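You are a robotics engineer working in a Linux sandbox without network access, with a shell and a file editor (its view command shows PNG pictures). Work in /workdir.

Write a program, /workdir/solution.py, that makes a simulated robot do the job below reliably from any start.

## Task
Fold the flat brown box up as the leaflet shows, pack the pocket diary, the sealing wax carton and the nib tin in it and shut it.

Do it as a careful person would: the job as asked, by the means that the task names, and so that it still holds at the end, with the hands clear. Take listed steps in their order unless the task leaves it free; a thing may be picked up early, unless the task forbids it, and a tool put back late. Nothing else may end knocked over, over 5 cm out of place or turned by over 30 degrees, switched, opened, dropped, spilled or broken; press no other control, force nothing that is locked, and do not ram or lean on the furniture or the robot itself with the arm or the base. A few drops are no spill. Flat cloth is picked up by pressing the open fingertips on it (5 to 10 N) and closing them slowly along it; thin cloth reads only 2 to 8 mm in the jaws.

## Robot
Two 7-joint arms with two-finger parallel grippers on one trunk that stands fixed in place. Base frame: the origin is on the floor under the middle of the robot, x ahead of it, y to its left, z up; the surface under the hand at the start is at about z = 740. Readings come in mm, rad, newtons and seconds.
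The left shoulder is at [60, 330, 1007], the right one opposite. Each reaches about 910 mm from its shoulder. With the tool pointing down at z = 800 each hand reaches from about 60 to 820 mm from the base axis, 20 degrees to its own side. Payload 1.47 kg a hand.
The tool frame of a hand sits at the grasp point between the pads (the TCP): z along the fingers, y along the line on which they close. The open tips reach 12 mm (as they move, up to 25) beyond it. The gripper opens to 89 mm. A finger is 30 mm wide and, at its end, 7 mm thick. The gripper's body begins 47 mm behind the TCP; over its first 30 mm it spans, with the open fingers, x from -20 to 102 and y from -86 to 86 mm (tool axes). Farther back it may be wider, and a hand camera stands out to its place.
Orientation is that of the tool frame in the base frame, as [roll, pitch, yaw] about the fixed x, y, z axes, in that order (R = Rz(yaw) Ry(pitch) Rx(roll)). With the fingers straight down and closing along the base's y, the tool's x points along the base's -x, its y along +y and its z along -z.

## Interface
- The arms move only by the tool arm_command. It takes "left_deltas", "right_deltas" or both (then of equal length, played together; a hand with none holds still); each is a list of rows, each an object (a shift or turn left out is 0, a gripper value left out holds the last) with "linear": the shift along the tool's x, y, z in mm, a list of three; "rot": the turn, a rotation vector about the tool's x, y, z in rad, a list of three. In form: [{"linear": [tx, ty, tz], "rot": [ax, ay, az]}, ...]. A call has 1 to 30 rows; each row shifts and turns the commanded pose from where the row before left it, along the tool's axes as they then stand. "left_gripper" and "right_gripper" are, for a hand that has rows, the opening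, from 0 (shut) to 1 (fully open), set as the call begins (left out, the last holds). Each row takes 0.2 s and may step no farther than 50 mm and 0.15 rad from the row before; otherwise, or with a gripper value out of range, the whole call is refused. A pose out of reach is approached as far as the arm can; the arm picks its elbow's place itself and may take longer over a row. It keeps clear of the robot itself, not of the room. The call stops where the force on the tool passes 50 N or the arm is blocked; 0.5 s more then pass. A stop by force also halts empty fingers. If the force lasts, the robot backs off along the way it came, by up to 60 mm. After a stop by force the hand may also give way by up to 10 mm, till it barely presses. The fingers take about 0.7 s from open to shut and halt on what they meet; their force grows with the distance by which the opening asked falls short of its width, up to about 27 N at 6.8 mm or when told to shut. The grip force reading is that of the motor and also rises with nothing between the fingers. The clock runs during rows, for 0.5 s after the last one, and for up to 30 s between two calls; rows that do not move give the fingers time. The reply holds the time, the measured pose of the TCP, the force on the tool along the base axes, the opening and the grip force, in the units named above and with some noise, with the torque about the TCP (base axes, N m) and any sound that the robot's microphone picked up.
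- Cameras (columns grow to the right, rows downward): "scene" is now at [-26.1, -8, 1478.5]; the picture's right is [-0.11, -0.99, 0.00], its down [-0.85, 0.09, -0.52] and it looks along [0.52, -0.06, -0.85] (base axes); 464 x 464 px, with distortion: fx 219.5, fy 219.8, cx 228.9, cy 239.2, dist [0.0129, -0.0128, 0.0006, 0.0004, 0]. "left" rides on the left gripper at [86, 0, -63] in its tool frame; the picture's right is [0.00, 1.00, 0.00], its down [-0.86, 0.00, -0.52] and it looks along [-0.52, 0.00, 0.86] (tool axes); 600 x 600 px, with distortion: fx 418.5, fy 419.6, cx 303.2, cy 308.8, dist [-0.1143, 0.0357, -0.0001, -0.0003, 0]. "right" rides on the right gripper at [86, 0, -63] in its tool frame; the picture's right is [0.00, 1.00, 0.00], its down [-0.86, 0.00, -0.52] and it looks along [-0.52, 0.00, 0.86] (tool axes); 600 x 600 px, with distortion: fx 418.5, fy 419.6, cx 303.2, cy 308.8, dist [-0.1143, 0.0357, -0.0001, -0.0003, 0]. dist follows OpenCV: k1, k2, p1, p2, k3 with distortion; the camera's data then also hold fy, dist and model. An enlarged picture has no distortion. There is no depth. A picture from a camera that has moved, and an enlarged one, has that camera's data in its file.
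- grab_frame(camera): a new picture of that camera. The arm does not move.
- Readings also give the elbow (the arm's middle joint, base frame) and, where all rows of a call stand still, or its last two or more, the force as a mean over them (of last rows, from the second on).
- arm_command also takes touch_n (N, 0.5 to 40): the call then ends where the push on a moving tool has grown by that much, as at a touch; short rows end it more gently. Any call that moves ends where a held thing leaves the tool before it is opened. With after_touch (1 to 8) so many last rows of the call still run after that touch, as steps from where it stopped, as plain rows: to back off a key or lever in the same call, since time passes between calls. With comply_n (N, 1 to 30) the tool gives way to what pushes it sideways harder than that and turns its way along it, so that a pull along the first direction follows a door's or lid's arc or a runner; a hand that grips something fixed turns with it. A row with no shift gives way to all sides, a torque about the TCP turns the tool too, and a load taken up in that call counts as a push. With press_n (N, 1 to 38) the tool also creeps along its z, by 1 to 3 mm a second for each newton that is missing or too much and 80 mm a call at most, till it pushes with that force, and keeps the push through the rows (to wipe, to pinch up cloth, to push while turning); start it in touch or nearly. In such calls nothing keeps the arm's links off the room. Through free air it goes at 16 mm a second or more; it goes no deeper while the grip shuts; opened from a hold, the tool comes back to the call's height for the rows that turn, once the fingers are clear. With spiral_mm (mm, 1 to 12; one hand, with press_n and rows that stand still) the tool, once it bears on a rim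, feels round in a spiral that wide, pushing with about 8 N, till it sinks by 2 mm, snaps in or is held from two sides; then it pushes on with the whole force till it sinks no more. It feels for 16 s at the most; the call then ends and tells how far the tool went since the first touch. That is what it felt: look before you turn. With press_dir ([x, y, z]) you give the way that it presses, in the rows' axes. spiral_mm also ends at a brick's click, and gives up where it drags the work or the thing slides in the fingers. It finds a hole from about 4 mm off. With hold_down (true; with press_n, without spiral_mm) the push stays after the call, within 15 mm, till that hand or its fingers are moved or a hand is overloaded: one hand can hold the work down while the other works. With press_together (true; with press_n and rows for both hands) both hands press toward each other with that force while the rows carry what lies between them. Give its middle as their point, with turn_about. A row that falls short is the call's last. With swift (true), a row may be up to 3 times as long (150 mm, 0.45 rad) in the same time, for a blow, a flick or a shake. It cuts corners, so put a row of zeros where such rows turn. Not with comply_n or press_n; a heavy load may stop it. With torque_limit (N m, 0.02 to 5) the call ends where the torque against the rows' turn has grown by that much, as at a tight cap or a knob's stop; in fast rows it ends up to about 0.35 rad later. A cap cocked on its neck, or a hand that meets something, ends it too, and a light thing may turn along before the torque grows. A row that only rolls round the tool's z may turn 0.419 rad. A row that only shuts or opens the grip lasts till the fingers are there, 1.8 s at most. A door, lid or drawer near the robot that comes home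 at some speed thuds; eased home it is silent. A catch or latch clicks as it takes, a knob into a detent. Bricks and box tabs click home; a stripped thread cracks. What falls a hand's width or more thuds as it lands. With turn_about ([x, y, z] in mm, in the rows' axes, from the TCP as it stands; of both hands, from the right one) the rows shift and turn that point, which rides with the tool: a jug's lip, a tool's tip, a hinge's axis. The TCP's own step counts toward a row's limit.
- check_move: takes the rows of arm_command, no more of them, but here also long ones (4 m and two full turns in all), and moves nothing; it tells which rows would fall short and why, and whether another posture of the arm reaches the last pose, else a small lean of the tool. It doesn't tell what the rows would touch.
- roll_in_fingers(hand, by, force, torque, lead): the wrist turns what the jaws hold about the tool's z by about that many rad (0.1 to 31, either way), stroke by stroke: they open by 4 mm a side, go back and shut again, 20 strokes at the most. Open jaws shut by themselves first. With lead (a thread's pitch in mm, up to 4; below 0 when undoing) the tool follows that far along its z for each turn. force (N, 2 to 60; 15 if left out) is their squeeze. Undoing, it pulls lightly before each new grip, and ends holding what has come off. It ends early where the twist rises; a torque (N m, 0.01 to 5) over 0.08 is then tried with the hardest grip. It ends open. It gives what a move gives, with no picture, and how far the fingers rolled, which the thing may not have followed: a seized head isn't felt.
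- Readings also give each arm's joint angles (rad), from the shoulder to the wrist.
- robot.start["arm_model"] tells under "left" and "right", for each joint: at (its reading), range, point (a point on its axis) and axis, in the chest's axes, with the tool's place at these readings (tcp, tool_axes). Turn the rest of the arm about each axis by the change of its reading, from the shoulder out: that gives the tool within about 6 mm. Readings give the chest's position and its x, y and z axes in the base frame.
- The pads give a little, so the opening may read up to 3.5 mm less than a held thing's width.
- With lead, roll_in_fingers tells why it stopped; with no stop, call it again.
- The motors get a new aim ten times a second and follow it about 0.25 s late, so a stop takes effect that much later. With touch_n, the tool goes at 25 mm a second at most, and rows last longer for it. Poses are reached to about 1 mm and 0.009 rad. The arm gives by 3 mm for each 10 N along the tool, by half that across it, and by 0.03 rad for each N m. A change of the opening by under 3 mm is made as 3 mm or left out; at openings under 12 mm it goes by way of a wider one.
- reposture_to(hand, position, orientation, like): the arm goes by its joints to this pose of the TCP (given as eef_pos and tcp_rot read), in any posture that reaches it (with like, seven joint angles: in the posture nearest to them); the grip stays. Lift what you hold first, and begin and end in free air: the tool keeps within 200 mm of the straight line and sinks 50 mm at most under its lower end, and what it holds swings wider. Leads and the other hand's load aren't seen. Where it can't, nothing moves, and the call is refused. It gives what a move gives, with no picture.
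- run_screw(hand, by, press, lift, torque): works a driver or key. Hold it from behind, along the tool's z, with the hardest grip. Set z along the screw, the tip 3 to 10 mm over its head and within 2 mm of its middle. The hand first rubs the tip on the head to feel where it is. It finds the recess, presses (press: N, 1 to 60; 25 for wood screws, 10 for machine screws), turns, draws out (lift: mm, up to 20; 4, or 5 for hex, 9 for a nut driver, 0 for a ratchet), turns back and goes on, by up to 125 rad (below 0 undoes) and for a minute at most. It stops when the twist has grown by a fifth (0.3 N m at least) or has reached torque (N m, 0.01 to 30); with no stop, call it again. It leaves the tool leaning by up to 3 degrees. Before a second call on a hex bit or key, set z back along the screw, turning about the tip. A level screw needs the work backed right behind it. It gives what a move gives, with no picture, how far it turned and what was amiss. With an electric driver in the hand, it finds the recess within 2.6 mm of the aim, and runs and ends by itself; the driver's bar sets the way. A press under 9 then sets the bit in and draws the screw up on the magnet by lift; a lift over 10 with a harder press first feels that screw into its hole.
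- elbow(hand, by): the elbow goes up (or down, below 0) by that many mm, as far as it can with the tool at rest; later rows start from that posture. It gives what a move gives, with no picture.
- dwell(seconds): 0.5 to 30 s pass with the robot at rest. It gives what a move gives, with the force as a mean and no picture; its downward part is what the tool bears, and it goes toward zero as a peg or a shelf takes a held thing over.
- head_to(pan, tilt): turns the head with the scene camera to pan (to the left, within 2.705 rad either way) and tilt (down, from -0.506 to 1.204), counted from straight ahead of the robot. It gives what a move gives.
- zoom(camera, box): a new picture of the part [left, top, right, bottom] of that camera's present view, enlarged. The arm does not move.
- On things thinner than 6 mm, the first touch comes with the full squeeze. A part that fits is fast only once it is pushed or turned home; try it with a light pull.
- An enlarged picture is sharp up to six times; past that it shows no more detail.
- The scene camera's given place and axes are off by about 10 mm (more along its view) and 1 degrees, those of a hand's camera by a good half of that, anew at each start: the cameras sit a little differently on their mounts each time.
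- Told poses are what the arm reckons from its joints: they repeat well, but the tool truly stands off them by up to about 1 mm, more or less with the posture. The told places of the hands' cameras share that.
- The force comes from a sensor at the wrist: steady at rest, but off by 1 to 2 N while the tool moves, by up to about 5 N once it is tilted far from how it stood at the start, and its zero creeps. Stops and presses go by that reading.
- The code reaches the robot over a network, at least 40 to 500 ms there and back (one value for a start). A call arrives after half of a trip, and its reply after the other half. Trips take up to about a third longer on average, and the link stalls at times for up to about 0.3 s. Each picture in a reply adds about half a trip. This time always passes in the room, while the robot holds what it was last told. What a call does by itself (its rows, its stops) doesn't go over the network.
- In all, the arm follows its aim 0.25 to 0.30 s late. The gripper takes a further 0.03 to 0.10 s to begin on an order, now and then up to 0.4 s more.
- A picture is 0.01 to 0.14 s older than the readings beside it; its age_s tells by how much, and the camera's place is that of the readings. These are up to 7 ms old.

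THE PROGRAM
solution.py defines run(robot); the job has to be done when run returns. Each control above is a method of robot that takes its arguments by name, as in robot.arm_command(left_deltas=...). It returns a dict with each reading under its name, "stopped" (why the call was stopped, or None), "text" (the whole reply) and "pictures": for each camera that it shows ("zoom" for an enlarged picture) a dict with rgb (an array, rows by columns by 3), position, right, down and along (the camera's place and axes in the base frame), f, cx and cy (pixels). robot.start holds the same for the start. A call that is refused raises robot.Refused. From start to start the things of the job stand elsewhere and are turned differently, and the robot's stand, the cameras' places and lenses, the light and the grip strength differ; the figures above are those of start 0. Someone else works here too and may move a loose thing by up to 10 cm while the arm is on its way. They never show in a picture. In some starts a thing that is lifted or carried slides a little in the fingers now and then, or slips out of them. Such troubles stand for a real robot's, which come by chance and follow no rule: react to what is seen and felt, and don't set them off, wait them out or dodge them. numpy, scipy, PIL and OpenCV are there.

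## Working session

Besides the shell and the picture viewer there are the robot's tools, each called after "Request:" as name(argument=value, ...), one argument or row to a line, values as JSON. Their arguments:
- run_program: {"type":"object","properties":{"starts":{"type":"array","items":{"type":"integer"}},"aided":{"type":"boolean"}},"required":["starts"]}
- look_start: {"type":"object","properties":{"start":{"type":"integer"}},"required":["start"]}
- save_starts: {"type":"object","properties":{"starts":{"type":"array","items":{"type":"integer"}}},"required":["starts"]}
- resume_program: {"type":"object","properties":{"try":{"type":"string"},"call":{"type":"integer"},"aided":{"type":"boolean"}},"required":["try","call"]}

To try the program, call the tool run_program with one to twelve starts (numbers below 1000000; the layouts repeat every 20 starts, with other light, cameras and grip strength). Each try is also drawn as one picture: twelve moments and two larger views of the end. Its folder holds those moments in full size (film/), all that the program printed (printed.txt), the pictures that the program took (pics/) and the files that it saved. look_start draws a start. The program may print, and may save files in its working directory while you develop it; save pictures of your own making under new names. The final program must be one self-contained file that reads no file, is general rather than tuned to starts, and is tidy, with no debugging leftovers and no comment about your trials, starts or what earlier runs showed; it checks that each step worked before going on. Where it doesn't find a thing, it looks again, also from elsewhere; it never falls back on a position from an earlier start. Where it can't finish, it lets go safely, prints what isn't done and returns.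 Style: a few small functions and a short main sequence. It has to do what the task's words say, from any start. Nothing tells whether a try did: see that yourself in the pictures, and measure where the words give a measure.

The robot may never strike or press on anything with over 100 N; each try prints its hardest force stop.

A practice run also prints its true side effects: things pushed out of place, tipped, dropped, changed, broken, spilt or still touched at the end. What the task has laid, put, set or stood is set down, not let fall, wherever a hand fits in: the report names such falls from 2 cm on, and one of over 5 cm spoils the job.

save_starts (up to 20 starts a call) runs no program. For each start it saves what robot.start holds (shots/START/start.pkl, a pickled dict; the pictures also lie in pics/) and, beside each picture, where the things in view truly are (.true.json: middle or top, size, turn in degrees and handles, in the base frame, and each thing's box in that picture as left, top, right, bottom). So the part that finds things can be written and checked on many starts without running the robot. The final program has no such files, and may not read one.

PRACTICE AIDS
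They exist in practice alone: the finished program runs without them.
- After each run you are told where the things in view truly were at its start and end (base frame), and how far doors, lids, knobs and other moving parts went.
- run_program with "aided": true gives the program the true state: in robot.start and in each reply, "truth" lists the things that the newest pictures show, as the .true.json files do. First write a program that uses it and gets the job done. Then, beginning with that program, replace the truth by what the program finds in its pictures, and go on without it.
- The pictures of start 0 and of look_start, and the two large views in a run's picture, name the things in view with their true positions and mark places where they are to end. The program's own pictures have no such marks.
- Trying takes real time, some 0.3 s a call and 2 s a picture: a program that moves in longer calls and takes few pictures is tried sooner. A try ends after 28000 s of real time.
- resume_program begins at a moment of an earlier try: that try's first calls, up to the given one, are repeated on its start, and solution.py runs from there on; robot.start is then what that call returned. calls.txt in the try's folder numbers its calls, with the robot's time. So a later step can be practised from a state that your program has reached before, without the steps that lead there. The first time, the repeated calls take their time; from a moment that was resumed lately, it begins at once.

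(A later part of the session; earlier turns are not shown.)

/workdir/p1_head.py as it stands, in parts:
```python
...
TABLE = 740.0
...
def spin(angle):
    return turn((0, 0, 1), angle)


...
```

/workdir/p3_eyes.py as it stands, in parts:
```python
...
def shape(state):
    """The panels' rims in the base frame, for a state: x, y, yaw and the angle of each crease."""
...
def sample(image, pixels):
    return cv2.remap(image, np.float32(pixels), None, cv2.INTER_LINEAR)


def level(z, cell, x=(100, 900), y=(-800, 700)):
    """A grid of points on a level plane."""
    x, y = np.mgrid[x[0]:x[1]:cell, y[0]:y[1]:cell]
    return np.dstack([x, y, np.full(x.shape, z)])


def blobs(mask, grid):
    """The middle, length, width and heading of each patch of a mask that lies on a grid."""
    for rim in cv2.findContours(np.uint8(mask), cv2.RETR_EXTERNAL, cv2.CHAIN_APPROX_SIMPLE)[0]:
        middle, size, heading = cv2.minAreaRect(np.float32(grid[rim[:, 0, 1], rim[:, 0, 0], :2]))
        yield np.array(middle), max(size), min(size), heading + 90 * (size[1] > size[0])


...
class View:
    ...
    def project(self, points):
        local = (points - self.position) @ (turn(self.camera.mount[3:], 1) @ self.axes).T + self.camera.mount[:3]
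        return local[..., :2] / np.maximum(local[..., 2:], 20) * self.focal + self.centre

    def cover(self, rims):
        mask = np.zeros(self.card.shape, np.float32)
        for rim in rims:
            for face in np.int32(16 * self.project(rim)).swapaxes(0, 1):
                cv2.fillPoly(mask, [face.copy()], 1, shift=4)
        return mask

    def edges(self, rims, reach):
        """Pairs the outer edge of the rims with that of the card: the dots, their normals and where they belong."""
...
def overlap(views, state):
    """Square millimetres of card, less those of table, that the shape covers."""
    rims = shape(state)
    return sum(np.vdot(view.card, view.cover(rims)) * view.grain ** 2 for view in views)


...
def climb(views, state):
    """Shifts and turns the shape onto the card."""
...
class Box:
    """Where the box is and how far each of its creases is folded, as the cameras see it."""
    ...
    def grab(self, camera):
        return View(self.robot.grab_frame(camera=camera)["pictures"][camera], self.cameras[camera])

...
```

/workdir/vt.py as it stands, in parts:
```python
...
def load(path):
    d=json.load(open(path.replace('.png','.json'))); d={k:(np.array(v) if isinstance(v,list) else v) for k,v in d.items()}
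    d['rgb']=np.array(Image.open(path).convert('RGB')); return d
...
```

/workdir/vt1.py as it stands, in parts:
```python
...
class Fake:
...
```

```bash
cd /workdir && cat dev.py && cat mk mx && cat old/p3_v1.py && cat vt1.py vt3.py vt7.py
```

```text
# ================= development harness =================
import pickle
def log(*a):
    with open('log.txt','a') as f: print(*a,file=f)
np.set_printoptions(precision=1,suppress=True,linewidth=200)
SH={'left side':'far side','right side':'near side','front wall':'front wall','wall top':'wall top','inner wall':'inner wall','back wall':'back wall','lid':'lid','lid flap':'flap','left lid wing':'far wing','right lid wing':'near wing','left front ear':'far front ear','right front ear':'near front ear','left back ear':'far back ear','right back ear':'near back ear'}
AB={'far side':'Sf','near side':'Sn','front wall':'F','wall top':'T','inner wall':'I','back wall':'B','lid':'L','flap':'Fl','far wing':'Wf','near wing':'Wn','far front ear':'Eff','near front ear':'Efn','far back ear':'Ebf','near back ear':'Ebn'}
G={'n':0,'tag':'','seen':{}}
def true_state(T):
    T={t['name']:t for t in T}; b=T['flat brown box']; yaw=b['yaw']%360-180; ys=[]
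    for n,sg in(('front wall',1),('back wall',-1)):
        t=T.get('flat brown box '+n)
        if t: ys.append(np.degrees(np.arctan2(sg*t['axis'][1],sg*t['axis'][0])))
    if ys: yaw=(np.mean(ys)+yaw)/2
    return np.array([*b['centre'][:2],TABLE]),yaw,{SH[n[15:]]:t['now'] for n,t in T.items() if 'now' in t},T
def true_look(box):
    r=box.robot; pics={}; T=[]
    sp=G['scene']; d=box.place+spin(box.yaw)@[0,-80,30]-sp['position']; z=d@sp['along']
    u,v=sp['cx']+sp['f']*(d@sp['right'])/z,sp['cy']+sp['f']*(d@sp['down'])/z; w=320*sp['f']/z
    for k,q in (('scene',r.zoom(camera='scene',box=[int(u-w),int(v-w),int(u+w),int(v+w)])),('right',r.grab_frame(camera='right')),('left',r.grab_frame(camera='left'))):
        pics[k]=list(q['pictures'].values())[0]; T+=q.get('truth',[])
    box.place,box.yaw,f,T=true_state(T); box.fold.update(f); G['seen'].update(T)
    pickle.dump(dict(pics=pics,truth=T,fold=dict(box.fold),place=box.place,yaw=box.yaw,tag=G['tag']),open(f"look{G['n']:02d}.pkl",'wb')); G['n']+=1
    log('LOOK',G['tag'],f"t{G['arms'].last['t']:.0f}",box.place[:2],f'{box.yaw:.1f}',*[f'{AB[k]}={v:.0f}' for k,v in sorted(box.fold.items()) if abs(v)>2.5])
Box.look=true_look
Box.find=lambda box,n:(*G['seen'][n]['centre'][:2],G['seen'][n]['yaw'])
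_play=Arms.play
def play(self,paths,widths,step=40,**o):
    import sys
    f=sys._getframe(1)
    while f.f_code.co_name in('move','grip','grip_card','play','touch','pin','lift','hover'): f=f.f_back
    try: return _play(self,paths,widths,step,**o)
    finally:
        b=G['box']; R=spin(b.yaw); s=''
        for h in paths:
            p=self.pose(h); e=p-self.aim[h]
            s+=f" {h[0].upper()}{R.T@(p[:3]-b.place)}F{R.T@self.force(h)}w{self.width(h)}"+(f' ERR{e}' if np.abs(e).max()>3 else '')
        snd=[l for l in self.last['text'].split('\n') if l.strip() and not l.startswith(('left','right','chest','head','t:')) and 'of its own' not in l and 'stopped: no' not in l and 'joints allow' not in l and 'changed by as much' not in l]
        log(f"  {f.f_code.co_name}:{f.f_lineno}{s}",*snd)
Arms.play=play
_repose=Arms.repose
def repose(self,h):
    q=self.last[h+'_joint angles']; t=self.last['t']; _repose(self,h); log('  repose',h,q,'->',self.last[h+'_joint angles'],self.last['stopped'],round(self.last['t']-t,1))
Arms.repose=repose
def run(robot):
    arms=G['arms']=Arms(robot); box=G['box']=Box(robot); box.fold={k:0 for k in AB}
    box.place,box.yaw,f,T=true_state(robot.start['truth'] if FIRST<0 else robot.grab_frame(camera='scene')['truth'])
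    if FIRST<0:
        robot.head_to(pan=-0.1,tilt=1.0); arms.repose(RIGHT); arms.repose(LEFT); arms.park()
    q=robot.grab_frame(camera='scene'); G['scene']=q['pictures']['scene']
    G['tag']='start'; box.look()
    if FIRST<0:
        pickle.dump(dict(pic=G['scene'],truth=q['truth']),open('scene.pkl','wb'))
        for p in (box.at(0,20,290,90),box.at(0,-200,290,-90)):
            arms.move(RIGHT,p); G['tag']='calib'; box.look()
        arms.park([RIGHT])
        key=min(GOALS,key=lambda k:np.hypot(*(box.place[:2]-k)))
        G['fold']=FOLDS.get(key,(62,16,10))
        for i in range(3):
            if np.hypot(*(box.place[:2]-GOALS[key]))<12 and abs(box.yaw)<3: break
            slide_blank(arms,box,GOALS[key]); arms.park(); G['tag']='slide'; box.look()
    for i,(f,*a) in enumerate(PLAN):
        if not FIRST<=i<=LAST: continue
        G['tag']=f'{i}:{f.__name__}:in'
        try: f(arms,box,*a)
        except Trouble as e:
            print('TROUBLE',e); log('TROUBLE',e); box.look(); break
        arms.park(); G['tag']=f'{i}:{f.__name__}'; box.look()
GOALS={(409,-195):(400,-165),(596,-212):(525,-160),(585,-264):(520,-175),(429,-217):(400,-215),(427,-91):(400,-150),(509,-94):(475,-150),(449,-158):(400,-150)}
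FOLDS={(409,-195):(62,15,3),(427,-91):(64,18,25),(429,-217):(62,15,25),(596,-212):(61,12,10)}
#!/bin/bash
cd /workdir; cat p1_head.py p2_arms.py p3_eyes.py p4_steps.py p5_main.py dev.py > solution.py; echo "FIRST,LAST=${1:--1},${2:-99}" >> solution.py; python3 -c "import solution"
#!/bin/bash
# experiment build: harness + exp.py (defines body(arms,box))
cd /workdir; cat p1_head.py p2_arms.py p3_eyes.py p4_steps.py p5_main.py dev.py exp.py > solution.py; cat >> solution.py <<'F'
def st(tag=''):
    box=G['box']; sp=G['scene']; d=box.place+[0,-40,30]-sp['position']; z=d@sp['along']
    u,v=sp['cx']+sp['f']*(d@sp['right'])/z,sp['cy']+sp['f']*(d@sp['down'])/z; w=230*sp['f']/z
    p,y,f,T=true_state(box.robot.zoom(camera='scene',box=[int(u-w),int(v-w),int(u+w),int(v+w)])['truth'])
    log('ST',tag,p[:2],f'{y:.1f} tilt',T['flat brown box']['tilt'],*[f'{AB[k]}={v:.0f}' for k,v in sorted(f.items()) if abs(v)>2.5]); return p,y,f
def run(robot):
    arms=G['arms']=Arms(robot); box=G['box']=Box(robot); box.fold={k:0 for k in AB}
    q=robot.grab_frame(camera='scene'); G['scene']=q['pictures']['scene']
    box.place,box.yaw,f,T=true_state(q['truth']); box.fold.update(f); G['seen'].update(T)
    body(arms,box)
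F
python3 -c "import solution"
# ---------------------------------------------------------------- box

class Box:
    def __init__(self, robot):
        self.robot = robot
        self.place, self.yaw, self.fold = np.zeros(3), 0, {}

    def at(self, x, y, z, yaw, lean=(0, 0), width=None):
        """The hand's pose for a point of the box frame; with a width, the tip of the tool's +y pad goes there."""
        angles = np.r_[yaw + self.yaw, spin(self.yaw)[:2, :2] @ lean]
        pad = [0, 0, 0] if width is None else [0, width / 2, np.sqrt(55 ** 2 - (width / 2 - 8.9) ** 2) - 54.3]
        return np.r_[self.place + spin(self.yaw) @ [x, y, z] - attitude(*angles) @ pad, angles]


import pickle,sys,time,glob,json
exec(open('p1_head.py').read()); exec(open('p3_eyes.py').read())
np.set_printoptions(precision=1,suppress=True,linewidth=200)
from PIL import Image
AB={'far side':'Sf','near side':'Sn','front wall':'F','wall top':'T','inner wall':'I','back wall':'B','lid':'L','flap':'Fl','far wing':'Wf','near wing':'Wn','far front ear':'Eff','near front ear':'Efn','far back ear':'Ebf','near back ear':'Ebn'}
BA={v:k for k,v in AB.items()}
class Fake:
    def __init__(s): s.d=None; s.wide=None; s.w=False
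    def head_to(s,**k): pass
    def grab_frame(s,camera): return {'pictures':{camera:s.wide if camera=='scene' else s.d['pics'][camera]}}
    def zoom(s,camera,box): return {'pictures':{'zoom':s.d['pics']['scene']}}
def draw(views,st,name):
    ims=[]
    for v in views:
        im=np.uint8(np.dstack([127+127*v.card]*3))
        for r in shape(st): cv2.polylines(im,[np.int32(v.project(r.mean(1))*16)],True,(255,0,0),1,shift=4)
        ims.append(cv2.resize(im,(600,600)))
    Image.fromarray(np.hstack(ims)).save(name)
def calib(run):
    L=[pickle.load(open(f'runs/{run}/look{i:02d}.pkl','rb')) for i in range(3)]
    r=Fake(); r.wide=pickle.load(open(f'runs/{run}/scene.pkl','rb'))['pic']; r.d=L[0]
    b=Box(r); t=time.time(); b.locate(); tr=np.r_[L[0]['place'][:2],L[0]['yaw']]; e0=b.state[:3]-tr
    views=b.views(); b.state=refine(views,climb(views,b.state),(),list(b.cameras.values())); e1=b.state[:3]-tr; goal=b.work_place()
    views+=[View(l['pics']['right'],b.cameras['right']) for l in L[1:]]
    b.state=refine(views,b.state,(),list(b.cameras.values()))
    print(run,e0,e1,b.state[:3]-tr,'goal',goal,*[(c.table*100).round() for c in b.cameras.values()],round(time.time()-t,1))
    return b,views,L
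from vt1 import *
EXP={'0:crease_side':dict(Sn=16),'1:crease_side':dict(Sf=16),'2:fold_side':dict(Sn=82),'3:fold_side':dict(Sf=82),'4:fold_ears':dict(Efn=79,Eff=79),'5:fold_ears':dict(Ebn=79,Ebf=79),
'6:crease_front':dict(F=18),'7:roll_front':dict(F=89,T=88,I=91,Sn=89,Sf=89,Efn=90,Eff=90),'7:roll_front:in':dict(Sf=89),'8:crease_back':dict(B=18),'9:raise_back':dict(B=34,L=4),'10:crease_lid':dict(Wn=42,Wf=42,Fl=60),
'11:fold_wings':dict(Wn=93,Wf=93,B=29,L=0),'15:shut_lid':dict(B=88,L=92,Fl=87,Ebn=90,Ebf=90),'15:shut_lid:in':dict(B=90,L=72,Ebn=90,Ebf=90)}
for run in sys.argv[1:]:
    b,views,L=calib(run)
    for f in sorted(glob.glob(f'runs/{run}/look*.pkl'))[3:]:
        d=b.robot.d=pickle.load(open(f,'rb')); t=time.time()
        e={BA[k]:v for k,v in EXP.get(d['tag'],{}).items()}
        try: b.look(e)
        except Trouble as x: print(x)
        st=b.state; vis=set(d['truth'])
        nm=lambda k:'flat brown box '+k.replace('far','left').replace('near','right').replace('wing','lid wing').replace('flap','lid flap')
        print(f[-6:-4],d['tag'][:14].ljust(14),st[:3]-[*d['place'][:2],d['yaw']],*[f"{AB[k]}={v:.0f}"+(f"/{d['fold'][k]:.0f}" if nm(k) in vis else '') for k,v in zip(PANELS,st[3:]) if k in e],'%.1fs'%(time.time()-t))
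        draw(b.views(),st,f'/tmp/v_{run}_{f[-6:-4]}.png')
from vt1 import *
ims=[]
for s in range(20):
    st=pickle.load(open(f'shots/{s}/start.pkl','rb')); T=[]
    for f in glob.glob(f'shots/{s}/pics/*.true.json'): t=json.load(open(f)); T+=t if isinstance(t,list) else t['things']
    T={t['name']:t for t in T}; tb=T['flat brown box']
    r=Fake(); r.wide=st['pictures']['scene']; b=Box(r)
    try: b.locate()
    except Trouble as e: print(s,e); continue
    e0=b.state[:3]-[*tb['centre'][:2],tb['yaw']%360-180]
    views=[b.wide,*[View(st['pictures'][k],b.cameras[k]) for k in('left','right')]]
    b.state=refine(views,b.state,(),list(b.cameras.values())); g=b.work_place()
    print(s,e0,b.state[:3]-[*tb['centre'][:2],tb['yaw']%360-180],b.state[:3],'goal',g,(b.cameras['scene'].table*100).round())
    grid=level(TABLE,4,(150,800),(-650,450)); im=sample(st['pictures']['scene']['rgb'],b.wide.project(grid)).copy()
    for rim in shape(np.r_[g,np.zeros(15)]): cv2.polylines(im,[np.int32((rim[:,0,1::-1]-[-650,150])*4)],True,(255,0,0),1,shift=4)
    ims.append(im[::-1,::-1])
Image.fromarray(cv2.resize(np.vstack([np.hstack(ims[i:i+4]) for i in range(0,len(ims)//4*4,4)]),None,fx=1.4,fy=1.4)).save('pics/a.png')
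for run in ('040_start0','040_start2','040_start13'):
    b,views,L=calib(run)
    for f in sorted(glob.glob(f'runs/{run}/look*.pkl'))[-6:-2:3]:
        d=b.robot.d=pickle.load(open(f,'rb'))
        for n in THINGS:
            t=d['truth'].get(n); tr=np.r_[t['centre'][:2],t['yaw']] if t else np.zeros(3); o=[]
            for v in b.views():
                p=v.spot(n); o.append(None if p is None else np.r_[(p-tr)[:2],((p-tr)[2]+90)%180-90])
            print('  ',d['tag'],n,*o)
```

```bash
cd /workdir && cat > vt8.py <<'E'
from vt1 import *
ims=[]
for s in [int(a) for a in sys.argv[1:]] or range(20):
    st=pickle.load(open(f'shots/{s}/start.pkl','rb')); T=[]
    for f in glob.glob(f'shots/{s}/pics/*.true.json'): t=json.load(open(f)); T+=t if isinstance(t,list) else t['things']
    T={t['name']:t for t in T}; tb=T['flat brown box']
    r=Fake(); b=Box(r); r.wide=st['pictures']['scene']; w=b.grab('scene'); grid=level(TABLE,5)
    tr=np.r_[tb['centre'][:2],tb['yaw']%360-180,np.zeros(14)]
    mask = cv2.morphologyEx(np.uint8(sample(w.card, w.project(grid)) > 0.7),cv2.MORPH_OPEN, np.ones((9, 9)))
    print(s,tr[:3],'table',b.cameras['scene'].table*100,'true overlap',overlap([w],tr).round(),[ (m.round(),round(l),round(wd),round(h)) for m,l,wd,h in blobs(mask,grid)])
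    ims.append(np.vstack([sample(st['pictures']['scene']['rgb'],w.project(level(TABLE,4)))[::-1,::-1],np.uint8(127+127*np.dstack([sample(w.card,w.project(level(TABLE,4)))[::-1,::-1]]*3))]))
Image.fromarray(np.vstack([np.hstack(ims[i:i+3]) for i in range(0,len(ims)//3*3,3)])).save('pics/a.png')
E
python3 vt8.py 3 5 14 17 18 13
```

```text
3 [ 510. -171.  -11.] table [10.5 23.8] true overlap 79590.0 [(array([ 815., -660.]), 60, 50, 90), (array([ 481., -250.]), 529, 254, 80), (array([530., 652.]), 720, 85, 180)]
5 [ 506. -189.    5.] table [ 6.6 19.6] true overlap 72072.0 [(array([ 822., -655.]), 50, 45, 90), (array([ 840., -430.]), 90, 60, 0), (array([ 504., -268.]), 523, 251, 95), (array([545., 645.]), 700, 100, 0)]
14 [ 449. -158.  -31.] table [13.  27.5] true overlap 86684.0 [(array([722., 685.]), 45, 20, 180), (array([ 722., -242.]), 95, 65, 180), (array([ 402., -207.]), 534, 252, 58)]
17 [ 551. -149.  -16.] table [ 8.1 21.8] true overlap 77129.0 [(array([ 850., -610.]), 40, 40, 90), (array([ 772., -348.]), 55, 55, 90), (array([ 508., -225.]), 528, 252, 73), (array([560., 662.]), 670, 65, 180)]
18 [ 585. -264.   13.] table [ 5.6 18.7] true overlap 51481.0 [(array([ 578., -357.]), 523, 247, 92), (array([558., 642.]), 675, 105, 180)]
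13 [ 429. -217.  -14.] table [11.  23.8] true overlap 93463.0 [(array([ 780., -715.]), 40, 40, 90), (array([ 715., -422.]), 100, 75, 180), (array([ 407., -310.]), 537, 254, 77), (array([545., 628.]), 700, 135, 180)]
```

View /workdir/pics/a.png

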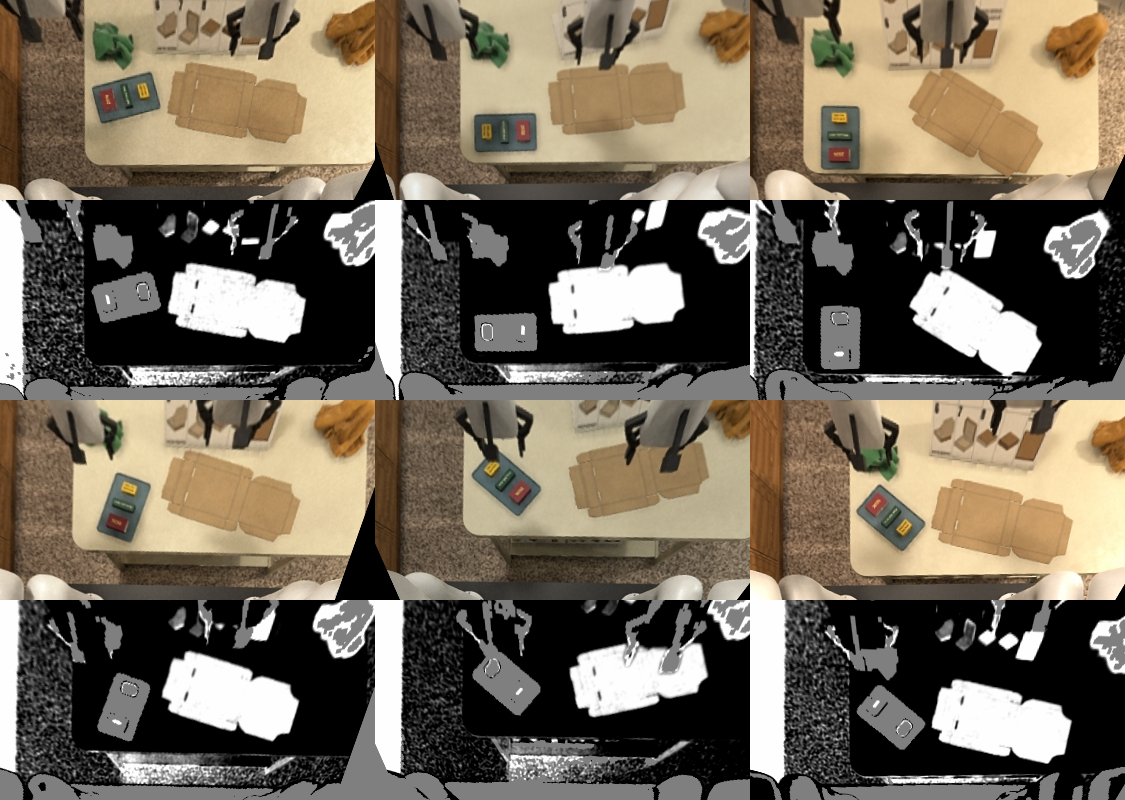

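```bash
cd /workdir && cat > vt8.py <<'E'
from vt1 import *
for s in [int(a) for a in sys.argv[1:]] or range(20):
    st=pickle.load(open(f'shots/{s}/start.pkl','rb')); T=[]
    for f in glob.glob(f'shots/{s}/pics/*.true.json'): t=json.load(open(f)); T+=t if isinstance(t,list) else t['things']
    T={t['name']:t for t in T}; tb=T['flat brown box']
    r=Fake(); b=Box(r); r.wide=st['pictures']['scene']; w=b.grab('scene'); grid=level(TABLE,5)
    tr=np.r_[tb['centre'][:2],tb['yaw']%360-180,np.zeros(14)]
    mask = cv2.morphologyEx(np.uint8(sample(w.card, w.project(grid)) > 0.7),cv2.MORPH_OPEN, np.ones((9, 9)))
    starts = [np.r_[middle + spin(yaw)[:2, :2] @ [0, 70], yaw, np.zeros(14)]
                      for middle, long, wide, heading in blobs(mask, grid) if long > 150 and wide > 120
                      for yaw in (np.array([heading - 90, heading + 90]) + 180) % 360 - 180]
    o=[]
    for q in starts:
        f=climb([w],q); c=w.cover(shape(f)); found,normal,goal=w.edges(shape(f),3)
        o.append(f"{f[:3]-tr[:3]} {overlap([w],f):.0f} {overlap([w],f)/(np.vdot(abs(w.card),c)*w.grain**2):.2f} e{found.sum()}")
    print(s,*o,sep=' | ')
E
python3 vt8.py
```

```text
0 | [ 12.6 -11.4   0.5] 101044 0.96 e331 | [  -0.1 -174.8  183.1] 94369 0.89 e264
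1 | [ 23.1 -28.5  -0.4] 105463 1.00 e328 | [  41.5 -188.2 -177.8] 98789 0.94 e239
2 | [12.7 17.5  1.3] 77564 0.94 e316 | [ -70.7 -127.   182.7] 73137 0.86 e274
3 | [-9.   5.7 -0.2] 83648 0.84 e324 | [ -37.  -156.3  182.5] 80138 0.79 e255
4 | [ 1.  23.6 -1. ] 126114 0.91 e329 | [ -36.9 -136.2  181.6] 119141 0.85 e261
5 | [ 0.6  2.6 -0.2] 72100 0.83 e308 | [  12.2 -156.9 -178.9] 69163 0.78 e227
6 | [-4.5  9.3 -0.1] 104438 0.90 e331 | [ -24.2 -153.2  181.2] 98929 0.84 e255
7 | [-4.7  2.2 -0.8] 97088 0.89 e326 | [ -14.  -157.5  180.5] 92060 0.83 e256
8 | [17.2  2.4  0.1] 98439 0.95 e333 | [  12.5 -161.   182.8] 91822 0.87 e263
9 | [ 24.8 -17.6   0.4] 100771 0.97 e330 | [  38.1 -180.9 -179.6] 93138 0.89 e280
10 | [ 3.6 30.4 -0.7] 84913 0.91 e333 | [ -24.8 -126.7  182. ] 80517 0.85 e267
11 | [ -5.4 -17.5   0.6] 104510 0.89 e323 | [  28.4 -175.1 -176.7] 100230 0.84 e258
12 | [ 17.3 -19.6  -0.6] 88998 0.99 e314 | [  79.9 -171.6 -177.9] 83323 0.94 e270
13 | [ 1.8 -8.4 -0.1] 95730 0.88 e327 | [ -33.1 -168.9  182.6] 91462 0.83 e258 | [-10.  916.5 108. ] 106055 0.99 e44 | [150.  920.5 -72. ] 106936 0.99 e50
14 | [ 6.2 22.1 -1. ] 95850 0.85 e301 | [ -88.  -112.6  179. ] 91276 0.79 e222
15 | [-1.7 -8.9 -0.1] 83212 0.93 e329 | [ -11.7 -172.5  179.9] 78576 0.87 e300
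16 | [13.5  0.8 -0.2] 108456 0.88 e323 | [ -52.  -150.9  181.1] 103287 0.83 e245
17 | [-13.9   6.6  -1.4] 86639 0.84 e323 | [ -63.7 -147.   178.6] 82393 0.78 e242
18 | [  1.9 -14.6  -1.3] 52921 0.78 e252 | [  43.7 -170.5 -177.3] 50984 0.75 e229
19 | [19.1  3.2 -1.2] 108613 0.93 e328 | [  12.1 -160.6  181.5] 102353 0.87 e261
```

```bash
cd /workdir && ls runs/040_start6 | head -40; grep -h "held thing" runs/03[5-9]*/log.txt runs/040*/log.txt | cut -c1-260 | head -30; echo; tail -25 runs/040_start6/log.txt | cut -c1-220; cat runs/040_start6/printed.txt | head; nproc; free -g
```

```text
calls.txt
film
film.png
log.txt
look00.pkl
look01.pkl
look02.pkl
look03.pkl
look04.pkl
look05.pkl
look06.pkl
look07.pkl
look08.pkl
look09.pkl
look10.pkl
look11.pkl
look12.pkl
pics
printed.txt
scene.pkl
solution.py

  leave_side:283 R[ 91.9 -35.9  93. ]F[-0.8 -0.2  0.5]w45.1
  park:155 R[ 157.3 -114.1  291.2]F[-0.6 -0.3  1.2]w0.0 L[139.  206.6 278.3]F[-0.1 -0.2  0. ]w0.0
LOOK 6:crease_front t364 [ 428. -148.] -0.3 Ebf=78 Eff=79 Sf=65 Ebn=82 Efn=78
  roll_front:310 R[ 90.7 -34.6  90.9]F[-0.4 -0.3  0.3]w50.4
  take_side:277 R[ 91.1 -34.9  20.9]F[-1.  -0.3  0.6]w50.4
  take_side:278 R[ 91.2 -34.9  21.7]F[-0.   0.7  2.8]w2.7
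LOOK 7:roll_front:in t372 [ 428. -148.] 0.0 Ebf=78 Eff=78 Sf=90 Ebn=82 Efn=78 Sn=78
  roll_front:313 L[ -0.4 208.1  77. ]F[ 0.  -0.1 -0.5]w0.0
  roll_front:314 L[ -1.1 208.1   6.4]F[-0.1  0.  -0.6]w0.0
  roll_front:315 L[ -0.6 110.2  72. ]F[0.1 0.1 0. ]w0.0
  roll_front:316 L[-0.7 59.7 41.5]F[0.2 0.1 0.3]w0.0
  roll_front:319 L[-0.6 66.4 43.5]F[0.1 0.  0.3]w14.1
  roll_front:319 L[-0.5 71.5 44.7]F[ 0.1  0.2 -0.1]w23.9
  roll_front:319 L[-0.3 76.4 45.7]F[0.  0.2 0.3]w34.0
  roll_front:319 L[-0.2 81.6 45.3]F[-0.2 -0.2  0.3]w44.1
  roll_front:319 L[-0.6 86.5 45.3]F[ 0.2 -0.1  0.7]w54.0
  roll_front:321 L[-0.7 86.1 31.7]F[-0.1  0.3 -0.1]w54.0
  roll_front:321 L[-0.1 84.2 26.5]F[0.1 0.3 0.2]w46.0
  roll_front:321 L[-0.1 82.8 22.3]F[-0.1  0.2  0. ]w38.0
  roll_front:321 L[-0.8 85.1 13.1]F[ 0.1  0.1 -0.1]w34.9
  roll_front:321 L[-0.8 85.1  8. ]F[-0.2  0.4 -0.1]w31.9
  roll_front:321 L[-0.4 86.3  6. ]F[0.1 0.2 0. ]w28.8
  roll_front:324 L[-0.9 92.1  5. ]F[0.1 0.1 0.2]w0.0
TROUBLE the rolled front wall is 0.0 mm thick
LOOK 7:roll_front:in t406 [ 427. -148.] 0.0 Ebf=78 Eff=78 Sf=90 Ebn=82 Efn=78 Sn=78
TROUBLE the rolled front wall is 0.0 mm thick
2
               total        used        free      shared  buff/cache   available
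Mem:               3           0           3           0           0           3
Swap:              0           0           0grep: runs/03[5-9]*/log.txt: No such file or directory
```

```bash
cd /workdir && grep -c . runs/040_start0/calls.txt; grep -i "held" runs/0[34]*/calls.txt | cut -c1-250 | head -20; head -5 runs/040_start0/calls.txt | cut -c1-250; cat mock.py
```

```text
364
1 1.2 s head_to
2 5.6 s reposture_to
3 10.5 s reposture_to
4 12.5 s arm_command
5 12.8 s grab_frame
import pickle,json,glob,numpy as np,os,sys
from scipy.spatial.transform import Rotation as Rot
class Mock:
    class Refused(Exception): pass
    def __init__(s):
        s.start=pickle.load(open('/workdir/shots/0/start.pkl','rb'))
        T=json.load(open(glob.glob('/workdir/shots/0/pics/*scene.true.json')[0])); s.T=T if isinstance(T,list) else T['things']
        s.start['truth']=s.T; s.r=dict(s.start); s.n=0
    def rep(s,why=None): s.r['stopped']=why; s.r['text']=''; s.n+=1; return dict(s.r)
    def arm_command(s,**k):
        why=None; L=set()
        for h in('left','right'):
            rows=k.get(h+'_deltas')
            if not rows: assert h+'_gripper' not in k; continue
            assert 1<=len(rows)<=30; L.add(len(rows)); json.dumps(k)
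            p=np.array(s.r[h+'_eef_pos'],float); R=Rot.from_euler('xyz',s.r[h+'_tcp_rot']).as_matrix()
            for r in rows[:len(rows)//2] if 'touch_n' in k else rows:
                assert np.linalg.norm(r['linear'])<=50 and np.linalg.norm(r['rot'])<=0.15,r
                p=p+R@r['linear']; R=R@Rot.from_rotvec(r['rot']).as_matrix()
            s.r[h+'_eef_pos']=p.tolist(); s.r[h+'_tcp_rot']=Rot.from_matrix(R).as_euler('xyz').tolist()
            if h+'_gripper' in k:
                assert 0<=k[h+'_gripper']<=1
                f=sys._getframe(); names=[]
                while f: names.append(f.f_code.co_name); f=f.f_back
                s.r[h+'_width']=max(k[h+'_gripper']*88.8,3 if 'grip_card' in names else 9 if 'roll_front' in names else 30 if 'pack' in names else 0)
        assert len(L)==1; s.r['t']+=0.2*L.pop()+0.6
        return s.rep('changed by as much' if 'touch_n' in k else None)
    def reposture_to(s,hand,position,orientation,like): s.r[hand+'_eef_pos']=position; s.r[hand+'_tcp_rot']=orientation; s.r[hand+'_joint angles']=like; return s.rep()
    def dwell(s,seconds): s.r['t']+=seconds; return s.rep()
    def head_to(s,pan,tilt): return s.rep()
    def grab_frame(s,camera): return dict(pictures={camera:s.start['pictures'][camera]},truth=s.T)
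    def zoom(s,camera,box): return dict(pictures={'zoom':s.start['pictures'][camera]},truth=s.T)
if __name__=='__main__':
    sys.path.insert(0,'/workdir'); os.makedirs('/tmp/mock',exist_ok=True); os.chdir('/tmp/mock')
    import solution; m=Mock(); solution.run(m); print(m.n,'calls',m.r['t'])
```

```bash
cd /workdir && ls runs | tail -30 | tr '\n' ' '; grep -h "held" runs/*/log.txt runs/*/printed.txt 2>/dev/null| cut -c1-300 | tail -14; echo; grep -n -A12 "LOOK 5:" runs/040_start6/log.txt | cut -c1-250;  grep -n -B12 "LOOK 6:" runs/040_start6/log.txt | cut -c1-250
```

```text
019_start0 020_start0 021_start0 022_start0 023_start0 024_start0 025_start0 026_start0 027_start0 028_start0 029_start0 030_start0 031_start0 032_start0 033_start0 034_start0 035_start0 035_start2 036_start0 036_start2 037_start0 038_start0 039_start12 039_start13 039_start2 039_start6 040_start0 040_start13 040_start2 040_start6 STOP stopped in row 3 (left hand): the held thing left the tool; the commanded pose is now the measured one
STOP stopped in row 3 (left hand): the held thing left the tool; the commanded pose is now the measured one
STOP stopped in row 2 (right hand): the held thing left the tool; the commanded pose is now the measured one
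STOP stopped in row 3 (right hand): the held thing left the tool; the commanded pose is now the measured one
STOP stopped in row 2 (right hand): the held thing left the tool; the commanded pose is now the measured one
STOP stopped in row 2 (left hand): the held thing left the tool; the commanded pose is now the measured one

114:LOOK 5:fold_ears t327 [ 403. -147.] 0.3 Ebf=79 Eff=79 Sf=78 Ebn=83 Efn=78
115-  crease_front:289 L[ -1.  107.4  73.5]F[-0.4  0.  -0.4]w0.0 R[ 93.  -34.7  91.9]F[-0.2 -0.5  1. ]w50.0
116-  crease_front:290 L[ -0.5 107.7  15.7]F[-0.3 -0.1  0. ]w0.0
117-  crease_front:290 L[ -0.5 107.2   4.1]F[-0.4 -0.1  0.4]w0.0
118-  crease_front:290 L[ -0.2 106.7   2.6]F[-4.3  7.  20.9]w0.0
119-  take_side:277 R[ 93.2 -35.6  22. ]F[-0.3 -0.5  0.7]w50.0
120-  take_side:278 R[ 92.9 -35.1  22.3]F[-1.1 -0.9  1.6]w2.7
121-  crease_front:292 R[ 91.5  24.  113.2]F[-0.8 -0.2  0.9]w0.0
122-  crease_front:292 R[ 91.5  24.  113.2]F[-0.8 -0.2  0.9]w0.0
123-  crease_front:294 R[ 91.8 -24.   58.3]F[-0.8 -0.4  1.2]w0.0
124-  crease_front:295 L[ -1.3 107.6  14.2]F[-0.4 -0.1 -0.7]w0.0 ERR[-1.1  0.9 -9.4 -0.1  0.  -0.3]
125-  crease_front:295 L[ -0.3 107.8  54. ]F[-0.1  0.2 -0.3]w0.0 ERR[-0.1  1.1 -8.6 -0.  -0.1 -0.3]
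126-  crease_front:296 R[ 98.2 -32.5  35.2]F[ 5.4  3.2 20.4]w0.0 ERR[ 6.7  2.5 13.2  0.5 -1.2 -0.6]
118-  crease_front:290 L[ -0.2 106.7   2.6]F[-4.3  7.  20.9]w0.0
119-  take_side:277 R[ 93.2 -35.6  22. ]F[-0.3 -0.5  0.7]w50.0
120-  take_side:278 R[ 92.9 -35.1  22.3]F[-1.1 -0.9  1.6]w2.7
121-  crease_front:292 R[ 91.5  24.  113.2]F[-0.8 -0.2  0.9]w0.0
122-  crease_front:292 R[ 91.5  24.  113.2]F[-0.8 -0.2  0.9]w0.0
123-  crease_front:294 R[ 91.8 -24.   58.3]F[-0.8 -0.4  1.2]w0.0
124-  crease_front:295 L[ -1.3 107.6  14.2]F[-0.4 -0.1 -0.7]w0.0 ERR[-1.1  0.9 -9.4 -0.1  0.  -0.3]
125-  crease_front:295 L[ -0.3 107.8  54. ]F[-0.1  0.2 -0.3]w0.0 ERR[-0.1  1.1 -8.6 -0.  -0.1 -0.3]
126-  crease_front:296 R[ 98.2 -32.5  35.2]F[ 5.4  3.2 20.4]w0.0 ERR[ 6.7  2.5 13.2  0.5 -1.2 -0.6]
127-  leave_side:282 R[ 97.9 -32.6  35.3]F[-0.6 -0.4  0.8]w45.1 ERR[ 6.4  2.4 13.3  0.5 -1.2 -0.7]
128-  leave_side:283 R[ 91.9 -35.9  93. ]F[-0.8 -0.2  0.5]w45.1
129-  park:155 R[ 157.3 -114.1  291.2]F[-0.6 -0.3  1.2]w0.0 L[139.  206.6 278.3]F[-0.1 -0.2  0. ]w0.0
130:LOOK 6:crease_front t364 [ 428. -148.] -0.3 Ebf=78 Eff=79 Sf=65 Ebn=82 Efn=78
```

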